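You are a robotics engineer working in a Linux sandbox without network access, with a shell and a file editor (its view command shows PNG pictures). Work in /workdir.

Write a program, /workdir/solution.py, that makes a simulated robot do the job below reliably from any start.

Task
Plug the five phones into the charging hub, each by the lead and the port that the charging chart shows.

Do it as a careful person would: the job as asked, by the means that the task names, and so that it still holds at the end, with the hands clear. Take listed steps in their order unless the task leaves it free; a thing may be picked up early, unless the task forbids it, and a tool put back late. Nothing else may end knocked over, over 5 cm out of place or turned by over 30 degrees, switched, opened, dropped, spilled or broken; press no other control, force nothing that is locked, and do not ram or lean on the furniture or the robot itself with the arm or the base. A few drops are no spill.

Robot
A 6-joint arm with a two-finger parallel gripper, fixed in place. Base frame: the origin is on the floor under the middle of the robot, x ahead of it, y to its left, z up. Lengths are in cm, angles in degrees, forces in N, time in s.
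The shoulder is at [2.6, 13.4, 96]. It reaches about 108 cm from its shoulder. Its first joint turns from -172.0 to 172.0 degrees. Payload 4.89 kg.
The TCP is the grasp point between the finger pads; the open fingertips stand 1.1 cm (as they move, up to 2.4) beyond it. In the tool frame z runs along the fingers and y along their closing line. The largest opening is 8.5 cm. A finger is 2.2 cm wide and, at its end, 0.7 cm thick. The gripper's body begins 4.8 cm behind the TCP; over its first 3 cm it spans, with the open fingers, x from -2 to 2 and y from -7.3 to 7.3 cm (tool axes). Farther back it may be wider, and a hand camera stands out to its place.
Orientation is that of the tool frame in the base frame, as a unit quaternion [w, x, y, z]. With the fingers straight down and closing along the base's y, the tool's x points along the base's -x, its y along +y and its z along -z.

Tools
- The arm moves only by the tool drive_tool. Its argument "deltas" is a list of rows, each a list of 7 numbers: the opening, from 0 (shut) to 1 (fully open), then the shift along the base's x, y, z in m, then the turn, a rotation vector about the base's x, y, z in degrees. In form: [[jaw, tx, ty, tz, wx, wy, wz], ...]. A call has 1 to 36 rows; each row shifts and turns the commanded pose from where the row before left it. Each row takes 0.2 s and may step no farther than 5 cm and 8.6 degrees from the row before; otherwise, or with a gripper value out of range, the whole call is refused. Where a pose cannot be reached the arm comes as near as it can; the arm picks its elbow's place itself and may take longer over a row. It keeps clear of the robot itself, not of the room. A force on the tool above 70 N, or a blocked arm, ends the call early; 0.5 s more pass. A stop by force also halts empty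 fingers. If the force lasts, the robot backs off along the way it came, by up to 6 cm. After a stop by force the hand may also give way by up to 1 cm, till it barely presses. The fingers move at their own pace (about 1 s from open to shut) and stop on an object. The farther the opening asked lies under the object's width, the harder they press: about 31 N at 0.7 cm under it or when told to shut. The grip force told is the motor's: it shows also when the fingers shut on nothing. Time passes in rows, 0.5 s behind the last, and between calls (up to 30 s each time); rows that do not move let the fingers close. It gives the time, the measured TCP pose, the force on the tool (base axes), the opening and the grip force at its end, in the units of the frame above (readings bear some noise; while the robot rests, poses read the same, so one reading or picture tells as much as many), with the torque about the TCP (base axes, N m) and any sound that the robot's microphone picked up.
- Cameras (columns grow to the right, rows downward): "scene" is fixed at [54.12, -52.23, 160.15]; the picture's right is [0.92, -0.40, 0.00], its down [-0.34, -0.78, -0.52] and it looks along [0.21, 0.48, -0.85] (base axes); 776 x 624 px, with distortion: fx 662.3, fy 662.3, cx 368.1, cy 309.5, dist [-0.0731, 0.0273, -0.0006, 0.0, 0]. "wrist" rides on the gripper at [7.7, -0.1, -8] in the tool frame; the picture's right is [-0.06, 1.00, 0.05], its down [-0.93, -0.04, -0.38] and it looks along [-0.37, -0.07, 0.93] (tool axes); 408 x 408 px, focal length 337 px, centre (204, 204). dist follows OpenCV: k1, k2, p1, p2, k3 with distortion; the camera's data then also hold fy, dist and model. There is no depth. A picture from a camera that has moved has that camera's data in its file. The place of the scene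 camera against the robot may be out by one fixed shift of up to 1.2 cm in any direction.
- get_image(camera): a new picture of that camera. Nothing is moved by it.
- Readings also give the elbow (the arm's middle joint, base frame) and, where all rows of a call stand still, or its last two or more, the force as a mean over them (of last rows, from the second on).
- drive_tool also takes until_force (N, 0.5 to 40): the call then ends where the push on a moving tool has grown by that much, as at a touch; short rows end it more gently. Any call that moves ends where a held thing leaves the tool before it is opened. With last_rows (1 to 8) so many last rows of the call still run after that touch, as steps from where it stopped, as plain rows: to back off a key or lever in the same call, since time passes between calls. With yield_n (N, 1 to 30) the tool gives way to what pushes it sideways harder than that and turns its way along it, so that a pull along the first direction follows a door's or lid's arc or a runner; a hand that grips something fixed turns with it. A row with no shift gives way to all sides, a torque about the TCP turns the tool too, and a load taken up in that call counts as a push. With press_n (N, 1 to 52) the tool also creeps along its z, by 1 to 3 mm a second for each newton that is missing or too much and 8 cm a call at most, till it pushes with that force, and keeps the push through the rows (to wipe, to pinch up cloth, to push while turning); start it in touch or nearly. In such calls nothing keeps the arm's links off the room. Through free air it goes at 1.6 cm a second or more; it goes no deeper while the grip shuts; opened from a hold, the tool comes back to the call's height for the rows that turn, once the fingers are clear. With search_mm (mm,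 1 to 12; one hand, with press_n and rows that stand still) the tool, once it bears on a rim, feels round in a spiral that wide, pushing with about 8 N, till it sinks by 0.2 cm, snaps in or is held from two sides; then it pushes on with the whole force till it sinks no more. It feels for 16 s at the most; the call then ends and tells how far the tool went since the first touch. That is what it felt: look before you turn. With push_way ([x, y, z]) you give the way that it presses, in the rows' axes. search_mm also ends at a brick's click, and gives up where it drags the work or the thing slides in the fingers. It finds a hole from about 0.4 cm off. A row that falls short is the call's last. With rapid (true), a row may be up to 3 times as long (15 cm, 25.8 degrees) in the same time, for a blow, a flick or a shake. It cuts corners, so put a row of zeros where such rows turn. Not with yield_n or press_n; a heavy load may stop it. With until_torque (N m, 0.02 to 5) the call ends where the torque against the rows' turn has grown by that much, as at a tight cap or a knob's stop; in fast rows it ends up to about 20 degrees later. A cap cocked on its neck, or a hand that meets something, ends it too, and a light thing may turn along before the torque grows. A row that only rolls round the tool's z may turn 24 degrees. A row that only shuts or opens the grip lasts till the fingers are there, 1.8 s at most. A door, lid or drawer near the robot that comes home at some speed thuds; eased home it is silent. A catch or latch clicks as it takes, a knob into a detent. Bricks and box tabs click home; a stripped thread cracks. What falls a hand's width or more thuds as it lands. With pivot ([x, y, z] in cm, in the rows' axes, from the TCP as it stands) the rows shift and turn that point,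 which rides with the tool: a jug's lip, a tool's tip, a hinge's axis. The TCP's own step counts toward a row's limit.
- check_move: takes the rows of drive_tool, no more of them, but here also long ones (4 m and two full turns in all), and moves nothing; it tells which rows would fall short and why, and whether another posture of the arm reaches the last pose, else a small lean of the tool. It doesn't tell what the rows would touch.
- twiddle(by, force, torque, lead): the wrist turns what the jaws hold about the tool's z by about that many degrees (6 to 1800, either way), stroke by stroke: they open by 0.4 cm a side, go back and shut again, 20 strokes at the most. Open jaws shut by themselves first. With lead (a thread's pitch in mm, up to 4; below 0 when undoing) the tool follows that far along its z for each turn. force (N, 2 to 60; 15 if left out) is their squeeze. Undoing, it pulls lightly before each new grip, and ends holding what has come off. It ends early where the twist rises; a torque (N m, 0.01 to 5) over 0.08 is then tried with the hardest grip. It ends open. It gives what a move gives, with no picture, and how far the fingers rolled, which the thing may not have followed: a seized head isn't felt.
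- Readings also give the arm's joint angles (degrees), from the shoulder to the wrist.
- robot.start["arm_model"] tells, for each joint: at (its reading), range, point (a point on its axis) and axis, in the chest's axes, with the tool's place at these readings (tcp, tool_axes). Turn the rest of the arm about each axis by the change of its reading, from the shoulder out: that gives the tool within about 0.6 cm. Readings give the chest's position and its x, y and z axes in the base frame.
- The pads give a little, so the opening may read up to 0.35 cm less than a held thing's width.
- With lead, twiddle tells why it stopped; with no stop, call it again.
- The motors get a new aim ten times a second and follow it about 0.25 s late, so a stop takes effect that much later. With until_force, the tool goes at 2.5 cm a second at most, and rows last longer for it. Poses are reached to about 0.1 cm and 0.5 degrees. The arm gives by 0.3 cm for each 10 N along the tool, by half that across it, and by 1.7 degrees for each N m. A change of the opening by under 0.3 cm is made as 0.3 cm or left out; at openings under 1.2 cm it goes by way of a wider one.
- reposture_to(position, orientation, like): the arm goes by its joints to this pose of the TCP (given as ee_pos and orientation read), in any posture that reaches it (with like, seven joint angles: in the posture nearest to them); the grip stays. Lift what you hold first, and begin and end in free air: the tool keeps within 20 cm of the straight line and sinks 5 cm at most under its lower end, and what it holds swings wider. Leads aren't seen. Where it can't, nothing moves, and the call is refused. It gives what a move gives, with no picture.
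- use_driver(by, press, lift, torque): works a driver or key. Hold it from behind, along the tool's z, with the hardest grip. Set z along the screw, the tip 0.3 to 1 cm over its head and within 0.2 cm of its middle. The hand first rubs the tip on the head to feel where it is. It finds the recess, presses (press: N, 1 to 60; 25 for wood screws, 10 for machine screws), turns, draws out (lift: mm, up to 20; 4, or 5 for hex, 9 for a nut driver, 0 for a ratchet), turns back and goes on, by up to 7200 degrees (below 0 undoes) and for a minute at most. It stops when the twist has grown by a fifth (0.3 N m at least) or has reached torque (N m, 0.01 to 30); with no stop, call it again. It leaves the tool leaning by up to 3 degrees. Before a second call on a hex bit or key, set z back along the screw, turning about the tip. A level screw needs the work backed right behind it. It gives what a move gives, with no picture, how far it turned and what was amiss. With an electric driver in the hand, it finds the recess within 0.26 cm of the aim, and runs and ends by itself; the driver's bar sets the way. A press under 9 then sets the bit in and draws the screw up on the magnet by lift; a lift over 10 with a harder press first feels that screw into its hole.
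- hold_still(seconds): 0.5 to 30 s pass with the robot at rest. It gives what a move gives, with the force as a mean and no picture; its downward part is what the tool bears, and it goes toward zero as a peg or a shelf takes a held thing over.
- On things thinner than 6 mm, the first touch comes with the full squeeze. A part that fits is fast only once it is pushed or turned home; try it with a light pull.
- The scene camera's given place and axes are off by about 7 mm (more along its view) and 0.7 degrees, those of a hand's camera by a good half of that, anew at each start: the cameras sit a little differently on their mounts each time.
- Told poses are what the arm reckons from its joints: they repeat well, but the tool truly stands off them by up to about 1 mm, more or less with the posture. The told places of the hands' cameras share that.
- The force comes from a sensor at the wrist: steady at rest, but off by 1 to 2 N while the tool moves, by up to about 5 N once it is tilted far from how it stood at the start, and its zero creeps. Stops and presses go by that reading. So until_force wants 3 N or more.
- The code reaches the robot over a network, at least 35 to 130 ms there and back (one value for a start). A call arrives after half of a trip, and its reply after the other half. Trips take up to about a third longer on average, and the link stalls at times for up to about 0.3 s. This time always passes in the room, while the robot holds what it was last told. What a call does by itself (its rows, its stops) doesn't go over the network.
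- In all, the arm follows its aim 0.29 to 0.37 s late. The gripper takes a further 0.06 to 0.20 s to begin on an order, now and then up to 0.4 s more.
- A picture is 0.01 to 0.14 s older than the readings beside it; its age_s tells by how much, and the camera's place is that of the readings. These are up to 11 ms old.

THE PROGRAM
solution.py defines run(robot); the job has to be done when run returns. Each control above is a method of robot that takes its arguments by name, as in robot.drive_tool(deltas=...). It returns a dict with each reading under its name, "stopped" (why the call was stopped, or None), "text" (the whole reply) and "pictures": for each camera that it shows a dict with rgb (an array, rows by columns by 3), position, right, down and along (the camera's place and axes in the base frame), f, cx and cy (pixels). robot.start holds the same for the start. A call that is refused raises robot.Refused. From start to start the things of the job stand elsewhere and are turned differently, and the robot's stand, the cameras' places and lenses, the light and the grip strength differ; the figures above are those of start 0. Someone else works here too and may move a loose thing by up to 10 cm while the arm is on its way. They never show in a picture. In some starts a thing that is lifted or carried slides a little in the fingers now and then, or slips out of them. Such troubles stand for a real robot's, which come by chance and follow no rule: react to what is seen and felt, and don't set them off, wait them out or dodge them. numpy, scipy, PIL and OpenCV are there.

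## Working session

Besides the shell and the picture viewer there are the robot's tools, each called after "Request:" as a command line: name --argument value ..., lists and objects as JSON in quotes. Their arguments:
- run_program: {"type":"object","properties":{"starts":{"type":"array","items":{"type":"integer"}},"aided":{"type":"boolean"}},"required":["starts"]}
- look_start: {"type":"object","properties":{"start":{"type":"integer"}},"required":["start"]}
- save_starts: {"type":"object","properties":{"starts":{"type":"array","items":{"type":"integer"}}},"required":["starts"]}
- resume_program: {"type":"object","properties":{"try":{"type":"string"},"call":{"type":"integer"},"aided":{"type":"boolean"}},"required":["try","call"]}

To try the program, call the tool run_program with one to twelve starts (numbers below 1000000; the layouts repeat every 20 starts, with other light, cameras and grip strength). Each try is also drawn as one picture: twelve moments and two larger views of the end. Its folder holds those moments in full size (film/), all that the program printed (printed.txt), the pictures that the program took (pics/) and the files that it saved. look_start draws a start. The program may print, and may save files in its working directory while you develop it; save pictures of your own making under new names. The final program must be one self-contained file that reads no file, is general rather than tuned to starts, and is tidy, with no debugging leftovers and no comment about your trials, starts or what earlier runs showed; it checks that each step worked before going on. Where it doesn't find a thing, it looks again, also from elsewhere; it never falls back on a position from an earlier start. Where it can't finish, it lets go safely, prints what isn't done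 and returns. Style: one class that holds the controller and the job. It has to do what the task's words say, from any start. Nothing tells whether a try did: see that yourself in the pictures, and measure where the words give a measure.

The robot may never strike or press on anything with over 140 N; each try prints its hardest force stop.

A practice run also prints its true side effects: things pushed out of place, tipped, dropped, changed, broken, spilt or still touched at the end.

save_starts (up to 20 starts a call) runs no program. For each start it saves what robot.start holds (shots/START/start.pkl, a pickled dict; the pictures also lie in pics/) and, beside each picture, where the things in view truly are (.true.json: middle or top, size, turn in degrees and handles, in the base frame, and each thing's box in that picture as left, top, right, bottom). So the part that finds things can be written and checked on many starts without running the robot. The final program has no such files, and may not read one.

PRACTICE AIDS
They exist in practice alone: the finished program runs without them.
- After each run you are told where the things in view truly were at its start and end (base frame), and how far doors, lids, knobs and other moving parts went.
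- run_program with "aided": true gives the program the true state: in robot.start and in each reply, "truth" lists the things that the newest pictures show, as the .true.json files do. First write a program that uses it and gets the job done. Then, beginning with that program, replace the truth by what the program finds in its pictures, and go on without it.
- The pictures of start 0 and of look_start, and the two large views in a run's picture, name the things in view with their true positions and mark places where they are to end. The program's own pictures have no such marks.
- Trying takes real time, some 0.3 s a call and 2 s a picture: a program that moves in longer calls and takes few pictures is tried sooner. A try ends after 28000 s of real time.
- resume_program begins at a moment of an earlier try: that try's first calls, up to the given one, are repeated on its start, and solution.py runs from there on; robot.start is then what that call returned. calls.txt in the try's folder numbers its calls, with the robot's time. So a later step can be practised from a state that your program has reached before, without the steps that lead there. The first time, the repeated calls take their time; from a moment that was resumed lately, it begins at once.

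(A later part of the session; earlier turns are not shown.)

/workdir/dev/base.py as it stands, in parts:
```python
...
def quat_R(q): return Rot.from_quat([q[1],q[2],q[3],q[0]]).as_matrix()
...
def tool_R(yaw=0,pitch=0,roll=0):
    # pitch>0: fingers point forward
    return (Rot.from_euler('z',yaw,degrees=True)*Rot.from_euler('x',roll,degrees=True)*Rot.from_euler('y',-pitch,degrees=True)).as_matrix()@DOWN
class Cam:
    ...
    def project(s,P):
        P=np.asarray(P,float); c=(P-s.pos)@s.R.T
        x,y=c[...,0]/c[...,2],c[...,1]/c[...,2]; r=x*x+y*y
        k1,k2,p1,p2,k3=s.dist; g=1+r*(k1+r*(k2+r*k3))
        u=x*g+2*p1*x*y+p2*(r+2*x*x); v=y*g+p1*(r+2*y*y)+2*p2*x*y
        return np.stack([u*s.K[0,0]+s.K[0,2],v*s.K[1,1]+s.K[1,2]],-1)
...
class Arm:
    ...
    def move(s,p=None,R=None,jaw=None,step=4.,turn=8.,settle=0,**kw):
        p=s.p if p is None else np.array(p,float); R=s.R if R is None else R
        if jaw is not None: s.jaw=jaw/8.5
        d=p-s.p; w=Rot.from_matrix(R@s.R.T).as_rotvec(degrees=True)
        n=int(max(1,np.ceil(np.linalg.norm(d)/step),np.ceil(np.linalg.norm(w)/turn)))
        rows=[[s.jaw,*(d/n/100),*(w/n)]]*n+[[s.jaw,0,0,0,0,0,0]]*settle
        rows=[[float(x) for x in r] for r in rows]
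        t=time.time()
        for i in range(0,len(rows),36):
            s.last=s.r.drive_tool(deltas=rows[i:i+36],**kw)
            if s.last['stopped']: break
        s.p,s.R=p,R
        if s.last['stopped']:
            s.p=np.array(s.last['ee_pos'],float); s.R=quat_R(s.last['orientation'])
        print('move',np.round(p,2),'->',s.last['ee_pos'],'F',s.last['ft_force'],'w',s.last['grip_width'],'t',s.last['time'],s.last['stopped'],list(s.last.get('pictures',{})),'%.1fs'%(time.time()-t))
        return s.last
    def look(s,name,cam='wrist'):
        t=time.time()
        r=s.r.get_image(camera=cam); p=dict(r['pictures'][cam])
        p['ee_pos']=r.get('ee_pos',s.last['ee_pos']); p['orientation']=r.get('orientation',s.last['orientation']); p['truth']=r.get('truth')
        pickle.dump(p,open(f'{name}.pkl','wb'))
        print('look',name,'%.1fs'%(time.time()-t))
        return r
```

```bash
cd /workdir; ls runs/002_start0 runs/002_start0/*/ | head -70; head -c 1500 runs/002_start0/printed.txt; cat > dev/mont.py <<'EOF'
import sys,pickle,cv2,numpy as np,glob,os
def load(f):
    if f.endswith('.pkl'): return np.ascontiguousarray(pickle.load(open(f,'rb'))['rgb'][...,::-1])
    return cv2.imread(f)
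def mont(ims,cols,out='my/m.png',scale=1,names=None):
    ims=[cv2.resize(i,None,fx=scale,fy=scale,interpolation=cv2.INTER_CUBIC if scale>1 else cv2.INTER_AREA) for i in ims]
    h=max(i.shape[0] for i in ims); w=max(i.shape[1] for i in ims)
    rows=(len(ims)+cols-1)//cols; M=np.zeros((rows*h,cols*w,3),np.uint8)
    for k,i in enumerate(ims):
        if i.ndim==2: i=np.dstack([i]*3)
        i=np.ascontiguousarray(i)
        if names: cv2.putText(i,str(names[k]),(3,14),0,.45,(255,0,255),1)
        M[k//cols*h:k//cols*h+i.shape[0],k%cols*w:k%cols*w+i.shape[1]]=i
    cv2.imwrite(out,M)
if __name__=='__main__':
    fs=sys.argv[3:]
    mont([load(f) for f in fs],int(sys.argv[1]),scale=float(sys.argv[2]),names=[os.path.basename(f)[:-4] for f in fs])
EOF
D=$(dirname $(find runs/002_start0 -name a.pkl)); python3 dev/mont.py 2 1.8 $D/{b,c,d,e}.pkl
```

```text
runs/002_start0:
a.pkl
b.pkl
c.pkl
c_s.pkl
calls.txt
d.pkl
e.pkl
f.pkl
film
film.png
g.pkl
h.pkl
i.pkl
j.pkl
k.pkl
k_s.pkl
l.pkl
pics
printed.txt
solution.py

runs/002_start0/film/:
00_0s.png
01_5s.png
02_5s.png
03_7s.png
04_14s.png
05_19s.png
06_19s.png
07_25s.png
08_27s.png
09_32s.png
10_32s.png
11_35s.png

runs/002_start0/pics/:
000_scene.json
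000_scene.png
000_wrist.json
000_wrist.png
002_wrist.json
002_wrist.png
005_wrist.json
005_wrist.png
007_wrist.json
007_wrist.png
008_scene.json
008_scene.png
010_wrist.json
010_wrist.png
012_wrist.json
012_wrist.png
015_wrist.json
015_wrist.png
017_wrist.json
017_wrist.png
019_wrist.json
019_wrist.png
022_wrist.json
022_wrist.png
025_wrist.json
025_wrist.png
027_wrist.json
027_wrist.png
028_scene.json
028_scene.png
032_wrist.json
032_wrist.png
['Refused', 'start']
move [ 80.  -3. 100.] -> [80.0, -3.05, 100.01] F [0.2, 0.7, 0.3] w 8.53 t 3.1 None [] 1.3s
look a 0.4s
taken
{'stopped': None, 'taken': '', 'truth': [{'name': 'red lead', 'centre': [71.2, -3.7, 72.8], 'corners': [[84.8, -0.8, 73.0], [63.5, -0.7, 72.8], [64.0, -7.0, 72.8], [78.2, -9.2, 73.0]], 'top_z': 73.0}, {'name': 'wide red plug', 'centre': [86.7, -1.5, 73.0], 'size': [1.7, 0.9, 4.4], 'yaw': -112.0, 'tilt': 90, 'foot_top_z': [72.6, 73.5]}, {'name': 'small red plug', 'centre': [80.0, -8.7, 73.0], 'size': [1.3, 0.8, 4.1], 'yaw': -75.0, 'tilt': 90, 'foot_top_z': [72.6, 73.4]}, {'name': 'green lead', 'centre': [74.2, 9.9, 73.0], 'corners': [[86.1, 11.4, 73.0], [86.1, 11.4, 73.0], [66.5, 12.1, 73.0], [68.3, 5.4, 73.1]], 'top_z': 73.3}, {'name': 'wide green plug', 'centre': [83.9, 13.0, 73.0], 'size': [1.7, 0.9, 4.4], 'yaw': -100.0, 'tilt': 90, 'foot_top_z': [72.6, 73.5]}, {'name': 'small green plug', 'centre': [87.7, 12.3, 73.0], 'size': [1.3, 0.8, 4.1], 'yaw': -60.0, 'tilt': 90, 'foot_top_z': [72.6, 73.4]}, {'name': 'grey lead', 'centre': [63.8, -34.5, 72.8], 'corners': [[76.5, -34.3, 73.0], [71.3, -28.9, 73.0], [55.3, -35.7, 72.8], [57.2, -39.9, 72.8]], 'top_z': 73.0}, {'name': 'wide grey plug', 'centre': [73.3, -29.1, 73.0], 'size': [1.7, 0.9, 4.4], 'yaw': -95.0, 'tilt': 90, 'foot_top_z': [72.6, 73.5]}, {'name':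 'small grey plug', 'centre': [78.3, -34.3, 73.0], 'size': [1.3, 0.8, 4.1], 'yaw': -90.0, 'tilt': 90, 'foot_top_z': [72.6, 73.4]}, {'name': 'blac
```

View /workdir/my/m.png

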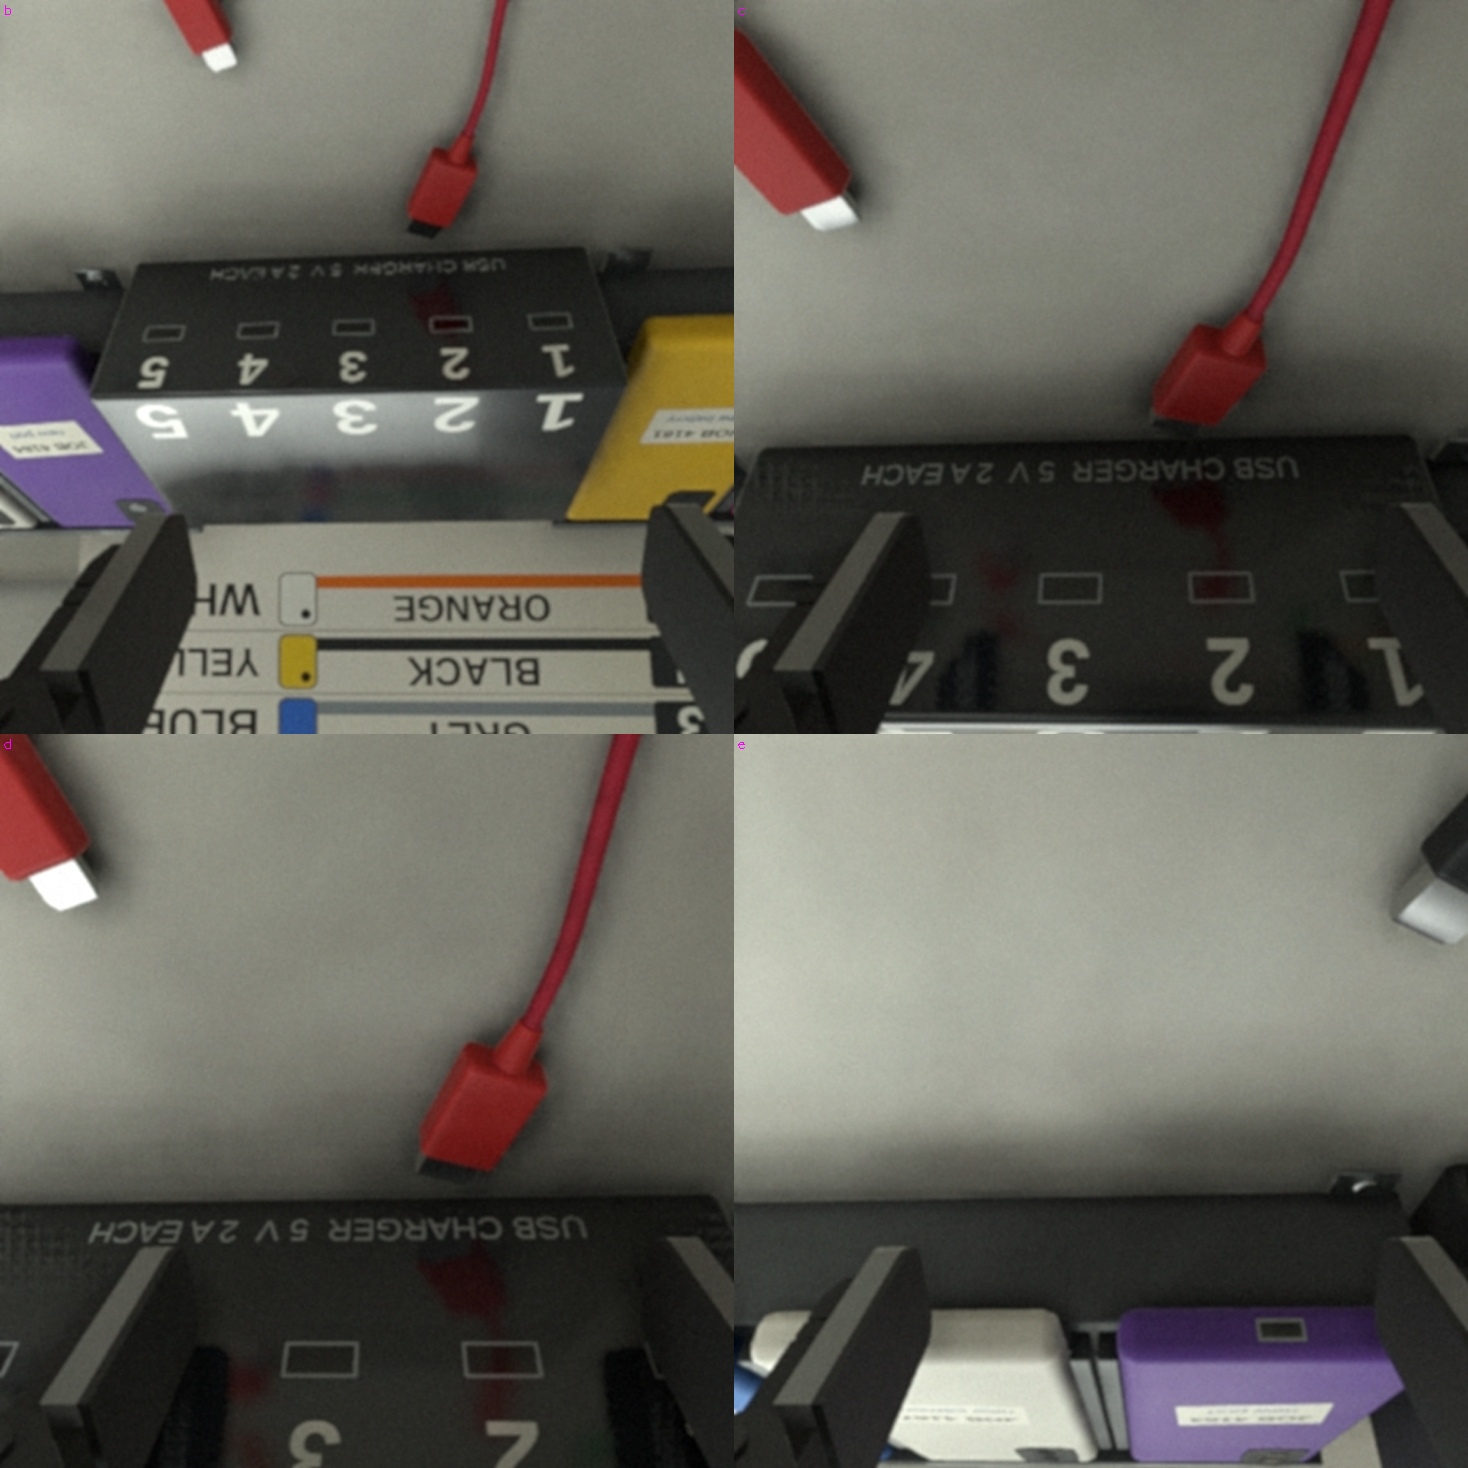

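```bash
cd /workdir; D=runs/002_start0; python3 dev/mont.py 3 1.25 $D/{a,f,g,h,i,j,k,l}.pkl; sed -n 1,8p $D/calls.txt | cut -c1-200
```

```text
1 3.1 s drive_tool
2 3.2 s get_image
3 5.1 s drive_tool
4 5.2 s get_image
5 6.9 s drive_tool
6 6.9 s get_image
7 7.0 s get_image
8 8.8 s drive_tool
```

View /workdir/my/m.png

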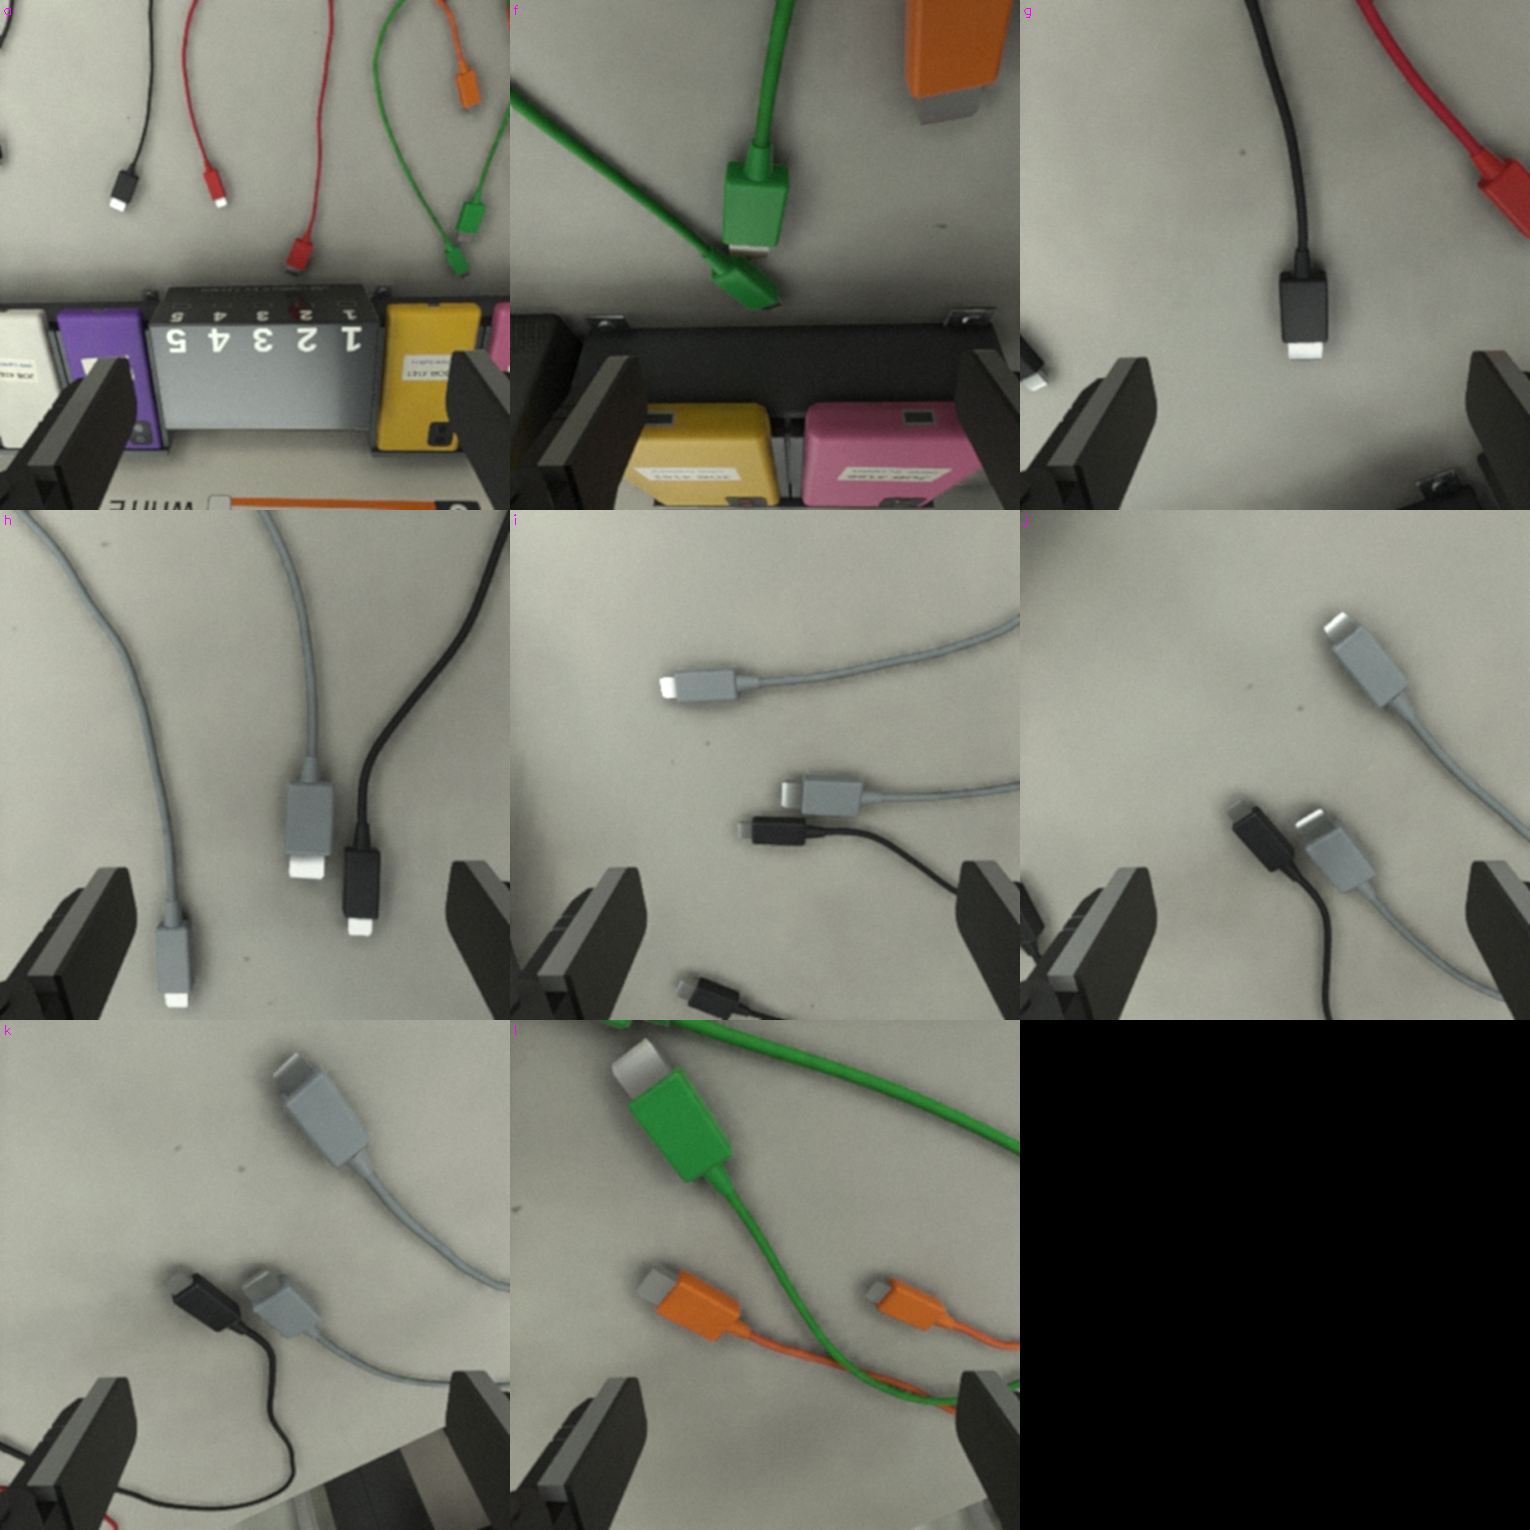

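```bash
cd /workdir; python3 - <<'EOF'
import re
s=open('dev/base.py').read()
s+='''
    def view(s,target,dist,yaw,tilt,roll=0):
        # camera axis tilt from vertical
        w=s.r.start['pictures']['wrist']; R0=quat_R(s.r.start['orientation'])
        t=R0.T@(w['position']-np.array(s.r.start['ee_pos'])); ax=R0.T@w['along']
        lean=np.degrees(np.arctan2(-ax[0],ax[2]))
        R=tool_R(yaw,tilt-lean,roll)
        p=np.array(target)-R@(ax*dist+t)
        return s.move(p,R,settle=2)
'''
s=s.replace("print('look',name,'%.1fs'%(time.time()-t))","pass")
s=s.replace(",list(s.last.get('pictures',{})),'%.1fs'%(time.time()-t))",")")
open('dev/base.py','w').write(s)
EOF
cat dev/base.py > solution.py; cat >> solution.py <<'EOF'
def run(robot):
    a=Arm(robot)
    a.move([75,-3,100],settle=2)
    T=[90.3,-3.5,76.5]
    for i,(d,yaw,tilt,roll) in enumerate([(24,55,0,0),(19,65,0,0),(20,55,30,0),(20,40,20,-20),(20,35,0,0),(20,40,-20,20),(20,55,-30,0),(20,55,0,25),(20,55,0,-25),(16,50,0,0)]):
        a.view(T,d,yaw,tilt,roll); a.look(f'cal{i}')
    for k,y in enumerate([18,9,-17.5,-26.5,-35.5]):
        for i,(dy,d,tilt) in enumerate([(2,16,55),(-2,16,55),(0,16,35)]):
            a.view([90,y+dy,77],d,0,tilt); a.look(f'ph{k}_{i}')
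    a.view([115,0,84],40,0,65); a.look('chart')
    a.move([83,-24,80],tool_R())
    for j in [8.5,5,3.5,2.5,1.7,0]:
        a.move([83,-24,76],tool_R(90),jaw=j,settle=6)
        r=a.move([83,-24,73],step=0.15,until_force=4); print(r['text'][:260].replace('\n',' | '))
        a.move([83,-24,77],settle=2); a.look(f'jaw{j}')
EOF
```

```text
(no output)
```

Request:
run_program --starts '[0]' --aided true

```text
start 0: the program ran to its end; ended at 102 s after 78 calls; force stops 0; side effects: none; picture: runs/003_start0/film.png
truly, at the start (base frame, cm): red lead middle [71.2, -3.7, 72.8]; wide red plug middle [86.7, -1.5, 73.0], turned -112.0 degrees; small red plug middle [80.0, -8.7, 73.0], turned -75.0 degrees; green lead middle [74.2, 9.9, 73.0]; wide green plug middle [83.9, 13.0, 73.0], turned -100.0 degrees; small green plug middle [87.7, 12.3, 73.0], turned -60.0 degrees; grey lead middle [63.8, -34.5, 72.8]; wide grey plug middle [73.3, -29.1, 73.0], turned -95.0 degrees; small grey plug middle [78.3, -34.3, 73.0], turned -90.0 degrees; black lead middle [66.2, -17.6, 72.8]; wide black plug middle [79.9, -16.4, 73.0], turned -119.0 degrees; small black plug middle [75.6, -27.3, 73.0], turned -94.0 degrees; orange lead middle [64.8, 10.4, 72.8]; wide orange plug middle [79.1, 17.2, 73.0], turned -80.0 degrees; small orange plug middle [73.5, 11.5, 73.0], turned -70.0 degrees
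truly, at the end (base frame, cm): red lead middle [71.2, -3.7, 72.8]; green lead middle [74.2, 9.9, 73.0]; wide green plug middle [83.9, 13.0, 73.0], turned -100.0 degrees; small green plug middle [87.7, 12.3, 73.0], turned -60.0 degrees; grey lead middle [63.8, -34.5, 72.8]; wide grey plug middle [73.3, -29.1, 73.0], turned -95.0 degrees; small grey plug middle [78.3, -34.3, 73.0], turned -90.0 degrees; black lead middle [66.2, -17.6, 72.8]; small black plug middle [75.6, -27.3, 73.0], turned -94.0 degrees; orange lead middle [64.8, 10.4, 72.8]; wide orange plug middle [79.1, 17.2, 73.0], turned -80.0 degrees; small orange plug middle [73.5, 11.5, 73.0], turned -70.0 degrees; white phone middle [97.3, -27.9, 77.0], turned -91.0 degrees; purple phone middle [97.4, -19.1, 77.0], turned -91.0 degrees; blue phone middle [97.2, -36.8, 77.0], turned -91.0 degrees; boxed phone middle [76.8, -54.0, 73.4], turned -3.0 degrees
ged by as much as was asked; the commanded pose now lies on the row's line, as far along as the tool got
time: 82.0 | ee_pos: [83.05, -23.99, 74.9] | orientation: [-0.001, -0.706, 0.708, -0.002] | ft_force: [0.1, 0.0, 1.7] | wrist_torque: [0.0, 0.02, 0.01] | grip_width: 3.52 | grip_force: 0.3 | joint angles: [-26.8, 57.3, 0.0, 63.2, 120.6, 90.1, -116.6] | elbow: [38.2, -15.49, 1
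move [ 83. -24.  77.] -> [82.97, -24.01, 76.98] F [0.3, 0.3, 0.1] w 3.52 t 83.4 None
move [ 83. -24.  76.] -> [82.99, -24.02, 75.97] F [0.3, 0.4, 0.5] w 2.52 t 85.5 None
move [ 83. -24.  73.] -> [83.03, -24.01, 74.99] F [0.0, 0.1, 1.0] w 2.52 t 88.1 stopped in row 10: the force on the tool changed by as much as was asked; the commanded pose now lies on the row's line, as far along as the tool got
time: 88.1 | ee_pos: [83.03, -24.01, 74.99] | orientation: [0.002, 0.709, -0.705, -0.002] | ft_force: [0.0, 0.1, 1.0] | wrist_torque: [-0.02, 0.03, 0.0] | grip_width: 2.52 | grip_force: 0.1 | joint angles: [-26.8, 57.4, 0.0, 62.8, 119.9, 90.1, -117.1] | elbow: [38.21, -15.49,
move [ 83. -24.  77.] -> [82.98, -23.98, 76.96] F [0.3, 0.3, 0.2] w 2.52 t 89.5 None
move [ 83. -24.  76.] -> [82.98, -24.0, 76.02] F [-0.1, 0.3, 0.8] w 1.72 t 91.6 None
move [ 83. -24.  73.] -> [82.98, -23.97, 75.01] F [0.3, 0.3, 1.2] w 1.72 t 94.2 stopped in row 10: the force on the tool changed by as much as was asked; the commanded pose now lies on the row's line, as far along as the tool got
time: 94.2 | ee_pos: [82.98, -23.97, 75.01] | orientation: [0.003, -0.706, 0.708, -0.001] | ft_force: [0.3, 0.3, 1.2] | wrist_torque: [-0.06, 0.04, 0.0] | grip_width: 1.72 | grip_force: 0.0 | joint angles: [-27.0, 57.0, 0.0, 63.5, 120.7, 89.7, -116.7] | elbow: [38.09, -15.49,
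move [ 83. -24.  77.] -> [82.94, -24.03, 77.04] F [0.0, 0.1, 0.0] w 1.72 t 95.5 None
move [ 83. -24.  76.] -> [82.98, -24.04, 76.01] F [-0.5, 0.1, 0.9] w 0.0 t 97.7 None
move [ 83. -24.  73.] -> [82.99, -24.04, 74.99] F [-0.1, -0.4, 1.3] w 0.0 t 100.3 stopped in row 10: the force on the tool changed by as much as was asked; the commanded pose now lies on the row's line, as far along as the tool got
time: 100.3 | ee_pos: [82.99, -24.04, 74.99] | orientation: [-0.002, -0.706, 0.708, 0.002] | ft_force: [-0.1, -0.4, 1.3] | wrist_torque: [0.04, -0.06, 0.01] | grip_width: 0.0 | grip_force: 23.0 | joint angles: [-26.9, 57.3, 0.0, 62.8, 119.9, 90.2, -116.6] | elbow: [38.2, -15.
move [ 83. -24.  77.] -> [82.98, -24.04, 76.98] F [0.2, 0.0, 0.2] w 0.0 t 101.6 None
```

```bash
cd /workdir; D=runs/003_start0; grep stopped $D/printed.txt | cut -c1-90; python3 dev/mont.py 4 0.9 $D/cal{0,1,2,3,4,7,9}.pkl $D/ph{0_0,3_0,4_2}.pkl $D/chart.pkl $D/jaw1.7.pkl
```

```text
move [ 83. -24.  73.] -> [77.86, -23.97, 75.61] F [0.3, 0.6, -0.1] w 5.04 t 74.8 stopped i
move [ 83. -24.  73.] -> [83.05, -23.99, 74.9] F [0.1, 0.0, 1.7] w 3.52 t 82.0 stopped in 
move [ 83. -24.  73.] -> [83.03, -24.01, 74.99] F [0.0, 0.1, 1.0] w 2.52 t 88.1 stopped in
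move [ 83. -24.  73.] -> [82.98, -23.97, 75.01] F [0.3, 0.3, 1.2] w 1.72 t 94.2 stopped in
move [ 83. -24.  73.] -> [82.99, -24.04, 74.99] F [-0.1, -0.4, 1.3] w 0.0 t 100.3 stopped 
```

View /workdir/my/m.png

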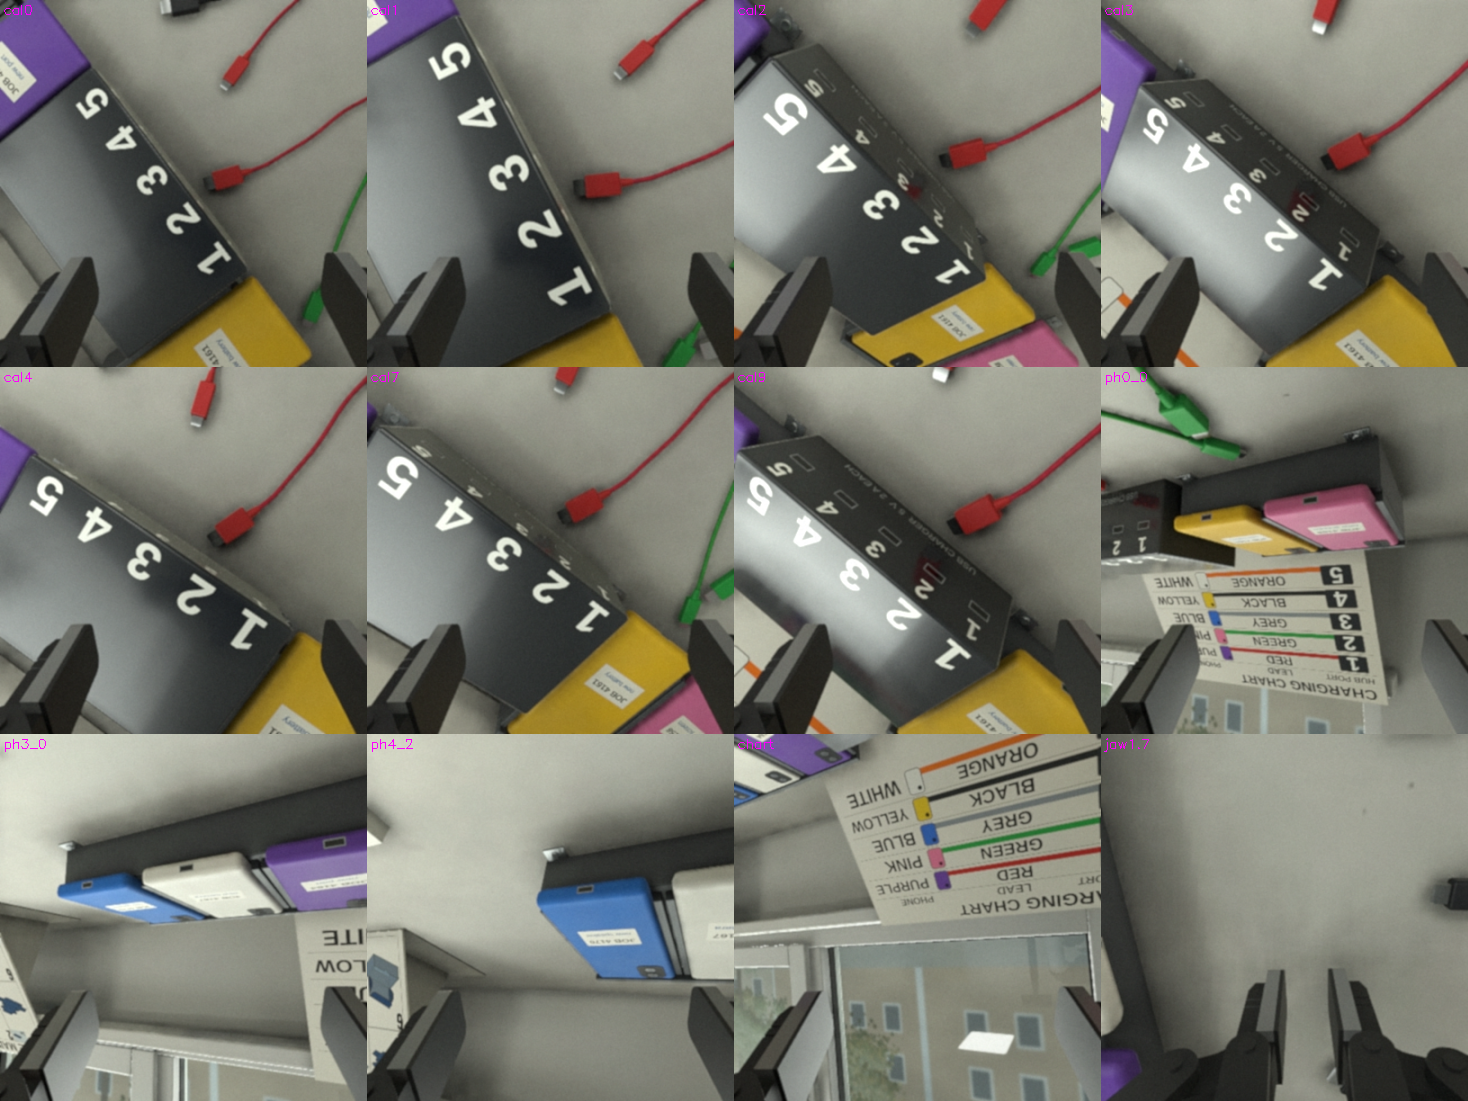

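```bash
cd /workdir; python3 - <<'EOF'
s=open('dev/base.py').read()
s=s.replace("""        if s.last['stopped']:
            s.p""","""        off=np.linalg.norm(s.last['ee_pos']-p); ang=np.degrees(Rot.from_matrix(quat_R(s.last['orientation'])@R.T).magnitude())
        if (off>.3 or ang>1.2) and np.linalg.norm(s.last['ft_force'])<4 and not s.last['stopped']: print('SHORT',{k:v for k,v in s.last.items() if k not in ('text','truth','chest axes','chest position','elbow')})
        if s.last['stopped'] or (off>.3 or ang>1.2) and np.linalg.norm(s.last['ft_force'])<4:
            s.p""")
open('dev/base.py','w').write(s)
EOF
cat dev/base.py > solution.py; cat >> solution.py <<'EOF'
def run(robot):
    a=Arm(robot)
    a.move([75,-3,100],settle=2)
    print(robot.check_move(deltas=[[1,0.1,-0.35,-0.2,0,0,0],[1,0.1,0,0,0,0,0]]))
    T=[90.3,-3.5,76.5]
    for i,(d,tilt,yaw,roll) in enumerate([(24,55,0,0),(19,65,0,0),(20,55,30,0),(20,40,20,-20),(20,35,0,0),(20,40,-20,20),(20,55,-30,0),(20,55,0,25),(20,55,0,-25),(16,50,0,0)]):
        a.view(T,d,yaw,tilt,roll); a.look(f'cal{i}')
    for k,y in enumerate([18,9,-19,-28,-36.7]):
        for i,(dy,d,tilt) in enumerate([(3,16,55),(-3,16,55),(0,16,35)]):
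            a.view([90,y+dy,77],d,0,tilt); a.look(f'ph{k}_{i}')
    a.view([115,0,84],40,0,65); a.look('chart')
    a.move([80,-24,82],tool_R(),settle=2)
    for i in range(8):
        a.move(a.p+[0,0.03,0.03],settle=1); print(a.last['orientation'])
    for i in range(3):
        a.move(settle=1); print(a.last['orientation'])
    print(' '*3000)
EOF
```

```text
(no output)
```

Request:
run_program --starts '[0]' --aided true

```text
start 0: the program ran to its end; ended at 69 s after 66 calls; force stops 0; side effects: none; picture: runs/004_start0/film.png
truly, at the start (base frame, cm): red lead middle [71.2, -3.7, 72.8]; wide red plug middle [86.7, -1.5, 73.0], turned -112.0 degrees; small red plug middle [80.0, -8.7, 73.0], turned -75.0 degrees; green lead middle [74.2, 9.9, 73.0]; wide green plug middle [83.9, 13.0, 73.0], turned -100.0 degrees; small green plug middle [87.7, 12.3, 73.0], turned -60.0 degrees; grey lead middle [63.8, -34.5, 72.8]; wide grey plug middle [73.3, -29.1, 73.0], turned -95.0 degrees; small grey plug middle [78.3, -34.3, 73.0], turned -90.0 degrees; black lead middle [66.2, -17.6, 72.8]; wide black plug middle [79.9, -16.4, 73.0], turned -119.0 degrees; small black plug middle [75.6, -27.3, 73.0], turned -94.0 degrees; orange lead middle [64.8, 10.4, 72.8]; wide orange plug middle [79.1, 17.2, 73.0], turned -80.0 degrees; small orange plug middle [73.5, 11.5, 73.0], turned -70.0 degrees
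truly, at the end (base frame, cm): red lead middle [71.2, -3.7, 72.8]; green lead middle [74.2, 9.9, 73.0]; wide green plug middle [83.9, 13.0, 73.0], turned -100.0 degrees; small green plug middle [87.7, 12.3, 73.0], turned -60.0 degrees; grey lead middle [63.8, -34.5, 72.8]; wide grey plug middle [73.3, -29.1, 73.0], turned -95.0 degrees; small grey plug middle [78.3, -34.3, 73.0], turned -90.0 degrees; black lead middle [66.2, -17.6, 72.8]; wide black plug middle [79.9, -16.4, 73.0], turned -119.0 degrees; small black plug middle [75.6, -27.3, 73.0], turned -94.0 degrees; orange lead middle [64.8, 10.4, 72.8]; wide orange plug middle [79.1, 17.2, 73.0], turned -80.0 degrees; small orange plug middle [73.5, 11.5, 73.0], turned -70.0 degrees; white phone middle [97.3, -27.9, 77.0], turned -91.0 degrees; purple phone middle [97.4, -19.1, 77.0], turned -91.0 degrees; blue phone middle [97.2, -36.8, 77.0], turned -91.0 degrees
```

```bash
cd /workdir; D=runs/004_start0; sed -n 2p $D/printed.txt | cut -c1-900; grep SHORT $D/printed.txt | head -2; tail -25 $D/printed.txt | cut -c1-80 | paste - -; python3 dev/mont.py 4 0.9 $D/cal{0,1,2,3,4,7,9}.pkl $D/chart.pkl
```

```text
{'stopped': None, 'text': 'would fall short: row 2 (row 2: joint 3 at its end (1 is at the shoulder); short by 4.8 cm and 0.0 degrees; no clear posture reaches the last pose from here; it does with the tool turned by [0.0, -30.0, 0.0] degrees about the base axes)', 'would fall short': 'row 2 (row 2: joint 3 at its end (1 is at the shoulder); short by 4.8 cm and 0.0 degrees; no clear posture reaches the last pose from here; it does with the tool turned by [0.0, -30.0, 0.0] degrees about the base axes)', 'truth': [{'name': 'red lead', 'centre': [71.2, -3.7, 72.8], 'corners': [[84.8, -0.8, 73.0], [63.5, -0.7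, 72.8], [64.0, -7.0, 72.8], [78.2, -9.2, 73.0]], 'top_z': 73.0}, {'name': 'wide red plug', 'centre': [86.7, -1.5, 73.0], 'size': [1.7, 0.9, 4.4], 'yaw': -112.0, 'tilt': 90, 'foot_top_z': [72.6, 73.5]}, {'name': 'small red plug', 'centre': [80.0, -8.7, 73.0], 'size': [1.3, 0.8, 4.1], 'ya
move [ 89.89   2.79 100.19] -> [89.92, 2.88, 100.2] F [0.2, 0.3, -0.4] w 8.53 t 	move [ 80. -24.  82.] -> [80.02, -23.96, 82.03] F [-0.1, -0.1, 0.6] w 8.53 t 57.
move [ 80.   -23.97  82.03] -> [80.02, -23.96, 82.05] F [-0.1, 0.0, 0.8] w 8.53 	[0.0, -0.001, 1.0, -0.001]
move [ 80.   -23.94  82.06] -> [80.07, -23.89, 82.07] F [-0.5, 0.1, 0.5] w 8.53 	[0.0, -0.001, 1.0, -0.001]
move [ 80.   -23.91  82.09] -> [80.08, -23.88, 82.15] F [-0.4, 0.1, 0.0] w 8.53 	[0.0, -0.001, 1.0, -0.001]
move [ 80.   -23.88  82.12] -> [79.98, -23.82, 82.14] F [-0.5, -0.2, 0.2] w 8.53	[0.0, -0.001, 1.0, -0.001]
move [ 80.   -23.85  82.15] -> [79.98, -23.82, 82.14] F [-0.4, -0.2, 0.4] w 8.53	[0.0, -0.001, 1.0, -0.001]
move [ 80.   -23.82  82.18] -> [80.01, -23.78, 82.24] F [-0.6, -0.5, 0.3] w 8.53	[0.0, -0.001, 1.0, -0.001]
move [ 80.   -23.79  82.21] -> [80.0, -23.78, 82.23] F [-0.4, -0.2, 0.4] w 8.53 	[0.0, -0.001, 1.0, -0.001]
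move [ 80.   -23.76  82.24] -> [80.02, -23.7, 82.29] F [-0.5, -0.1, 0.2] w 8.53 	[0.0, -0.001, 1.0, -0.001]
move [ 80.   -23.76  82.24] -> [80.02, -23.71, 82.29] F [-0.6, -0.3, 0.2] w 8.53	[0.0, -0.001, 1.0, -0.001]
move [ 80.   -23.76  82.24] -> [80.02, -23.71, 82.29] F [-1.1, -0.1, 0.4] w 8.53	[0.0, -0.001, 1.0, -0.001]
move [ 80.   -23.76  82.24] -> [80.02, -23.71, 82.29] F [-0.6, 0.0, 0.4] w 8.53 	[0.0, -0.001, 1.0, -0.001]
                                                                                	
```

View /workdir/my/m.png

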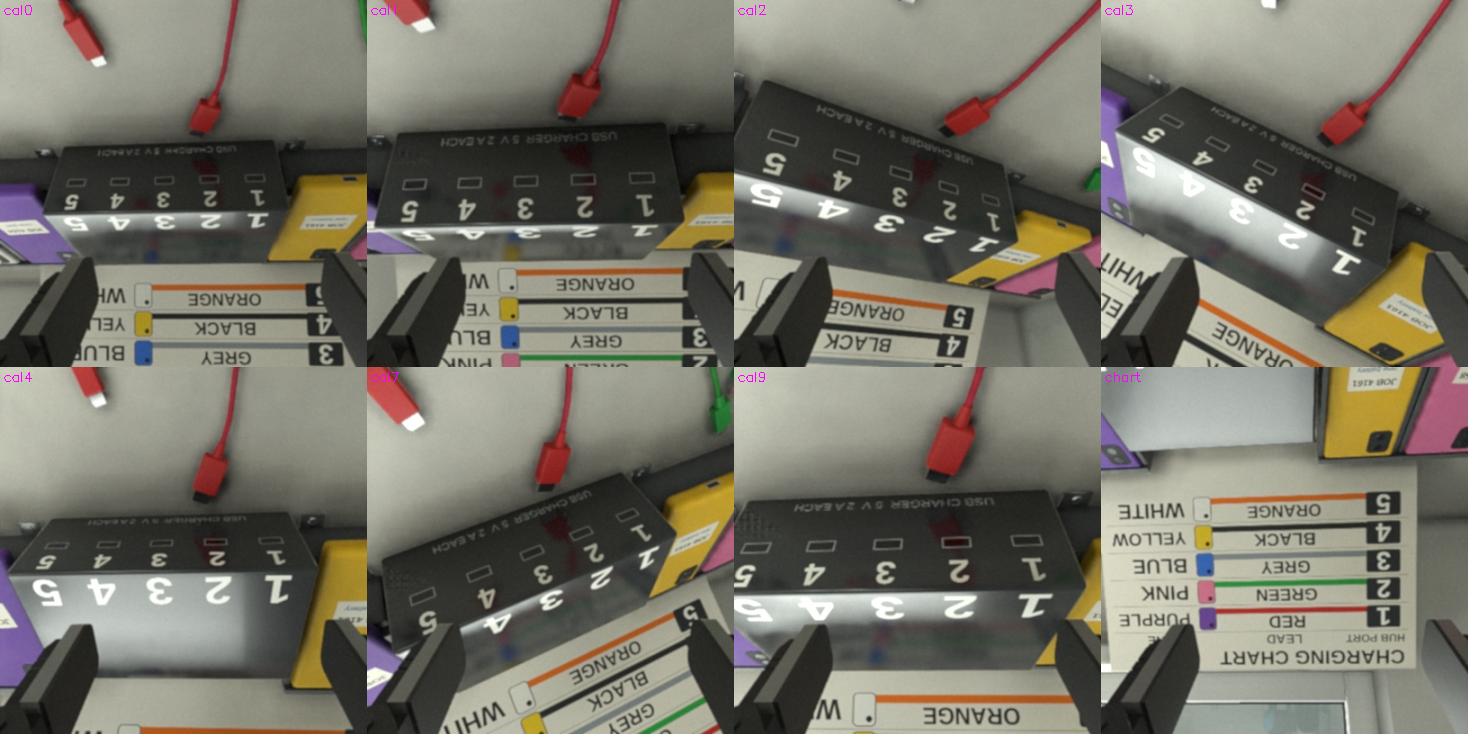

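```bash
cd /workdir; cat > dev/ba0.py <<'EOF'
import sys; sys.path.insert(0,'dev')
from base import *
from mont import mont
from scipy.optimize import least_squares
np.set_printoptions(precision=3,suppress=True,linewidth=150)
D='runs/004_start0/'
def L(n): return pickle.load(open(D+n+'.pkl','rb'))
def patch(c,o,ex,ey,hw,hh,res):
    u=np.arange(-round(hw/res),round(hw/res)+1)*res; v=np.arange(-round(hh/res),round(hh/res)+1)*res
    P=o+u[None,:,None]*ex+v[:,None,None]*ey
    m=c.project(P).astype(np.float32)
    return cv2.remap(c.rgb.astype(np.float32),m[...,0],m[...,1],cv2.INTER_CUBIC)
ex=np.array([-0.014,-1,0.]); ey=np.array([0,0,-1.])
def fix(p,h):
    c=Cam(p); c.pos=c.pos+h[:3]@c.R; c.R=Rot.from_rotvec(h[3:]).as_matrix()@c.R; return c
def rim(w,h,res,t=.05,m=.2):
    u=np.arange(-round((w/2+m)/res),round((w/2+m)/res)+1)*res; v=np.arange(-round((h/2+m)/res),round((h/2+m)/res)+1)*res
    d=np.maximum(abs(u)[None]-w/2,abs(v)[:,None]-h/2)
    return np.exp(-d**2/2/t**2).astype(np.float32)
def peak(S):
    j,i=np.unravel_index(S[1:-1,1:-1].argmax(),(S.shape[0]-2,S.shape[1]-2)); j+=1;i+=1
    f=lambda a,b,c:(a-c)/(2*(a-2*b+c))
    return i+f(*S[j,i-1:i+2])-(S.shape[1]-1)/2,j+f(*S[j-1:j+2,i])-(S.shape[0]-1)/2,S[j,i]
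if __name__=='__main__':
    ps=[L(f'cal{i}') for i in range(10)]
    P=np.array([[90.3,-3.5,76.8]])+np.arange(-2,3)[:,None]*3.5*ex+ex*1.2
    h=np.zeros(6)
    for it in range(3):
        obs=[]
        for k,p in enumerate(ps):
            c=fix(p,h)
            for j in range(5):
                g=patch(c,P[j],ex,ey,2.4 if it==0 else 1.4,1.4 if it==0 else .9,.02).min(2)
                du,dv,s=peak(cv2.matchTemplate(g,rim(1.4,.65,.02),cv2.TM_CCOEFF_NORMED))
                if s>.6: obs.append((k,j,c.project(P[j]+.02*(du*ex+dv*ey)),s))
        def res(x):
            cs=[fix(p,x[:6]) for p in ps]; Q=x[6:].reshape(-1,3)
            return np.concatenate([cs[k].project(Q[j])-uv for k,j,uv,s in obs]+[x[:3]/.4*.3,x[3:6]/.01*.3])
        r=least_squares(res,np.r_[h,P.ravel()],loss='soft_l1'); h=r.x[:6]; P=r.x[6:].reshape(-1,3)
        print(len(obs),np.mean([o[3] for o in obs]),h[:3],np.degrees(h[3:]),r.fun[:-6].std()); 
    print(P); print(repr(h))
    e=r.fun[:-6].reshape(-1,2); kk=np.array([o[0] for o in obs])
    print(np.array([np.r_[e[kk==k].mean(0),e[kk==k].std(0)] for k in range(10)]).T)
    ims=[np.mean([patch(fix(ps[k],h),P[j],ex,ey,1.2,.8,.005) for k,j,_,_ in obs],0)*2]
    for k,y in enumerate([(90.25,18.1),(90.1,9.2),(89.75,-19),(89.65,-27.8),(89.55,-36.7)]):
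        for i in range(3):
            if k in(0,2) or i==0: ims.append(patch(fix(L(f'ph{k}_{i}'),h),np.array([*y,77]),ex,ey,1.2,.8,.005)*1.3)
    mont([np.clip(i,0,255).astype(np.uint8)[...,::-1] for i in ims],4,scale=.75)
    pickle.dump((h,P),open('dev/cal0.pkl','wb'))
EOF
python3 dev/ba0.py
```

```text
40 0.8587471 [ 0.01   0.328 -0.211] [-0.351 -0.294  0.285] 0.16336590876189938
50 0.8820757 [ 0.023  0.332 -0.228] [-0.331 -0.27   0.232] 0.17469759340314941
50 0.88200945 [ 0.023  0.332 -0.227] [-0.331 -0.269  0.233] 0.17418938366044845
[[ 89.797   2.134  76.812]
 [ 89.749  -1.378  76.818]
 [ 89.705  -4.884  76.815]
 [ 89.659  -8.389  76.82 ]
 [ 89.608 -11.884  76.827]]
array([ 0.023,  0.332, -0.227, -0.006, -0.005,  0.004])
[[ 0.106 -0.027  0.14   0.094 -0.042 -0.13   0.19  -0.073 -0.307  0.045]
 [-0.086  0.223 -0.029 -0.198  0.22   0.111 -0.367 -0.067  0.107  0.06 ]
 [ 0.028  0.059  0.043  0.076  0.045  0.036  0.072  0.062  0.045  0.03 ]
 [ 0.053  0.032  0.161  0.074  0.106  0.015  0.133  0.021  0.077  0.018]]
```

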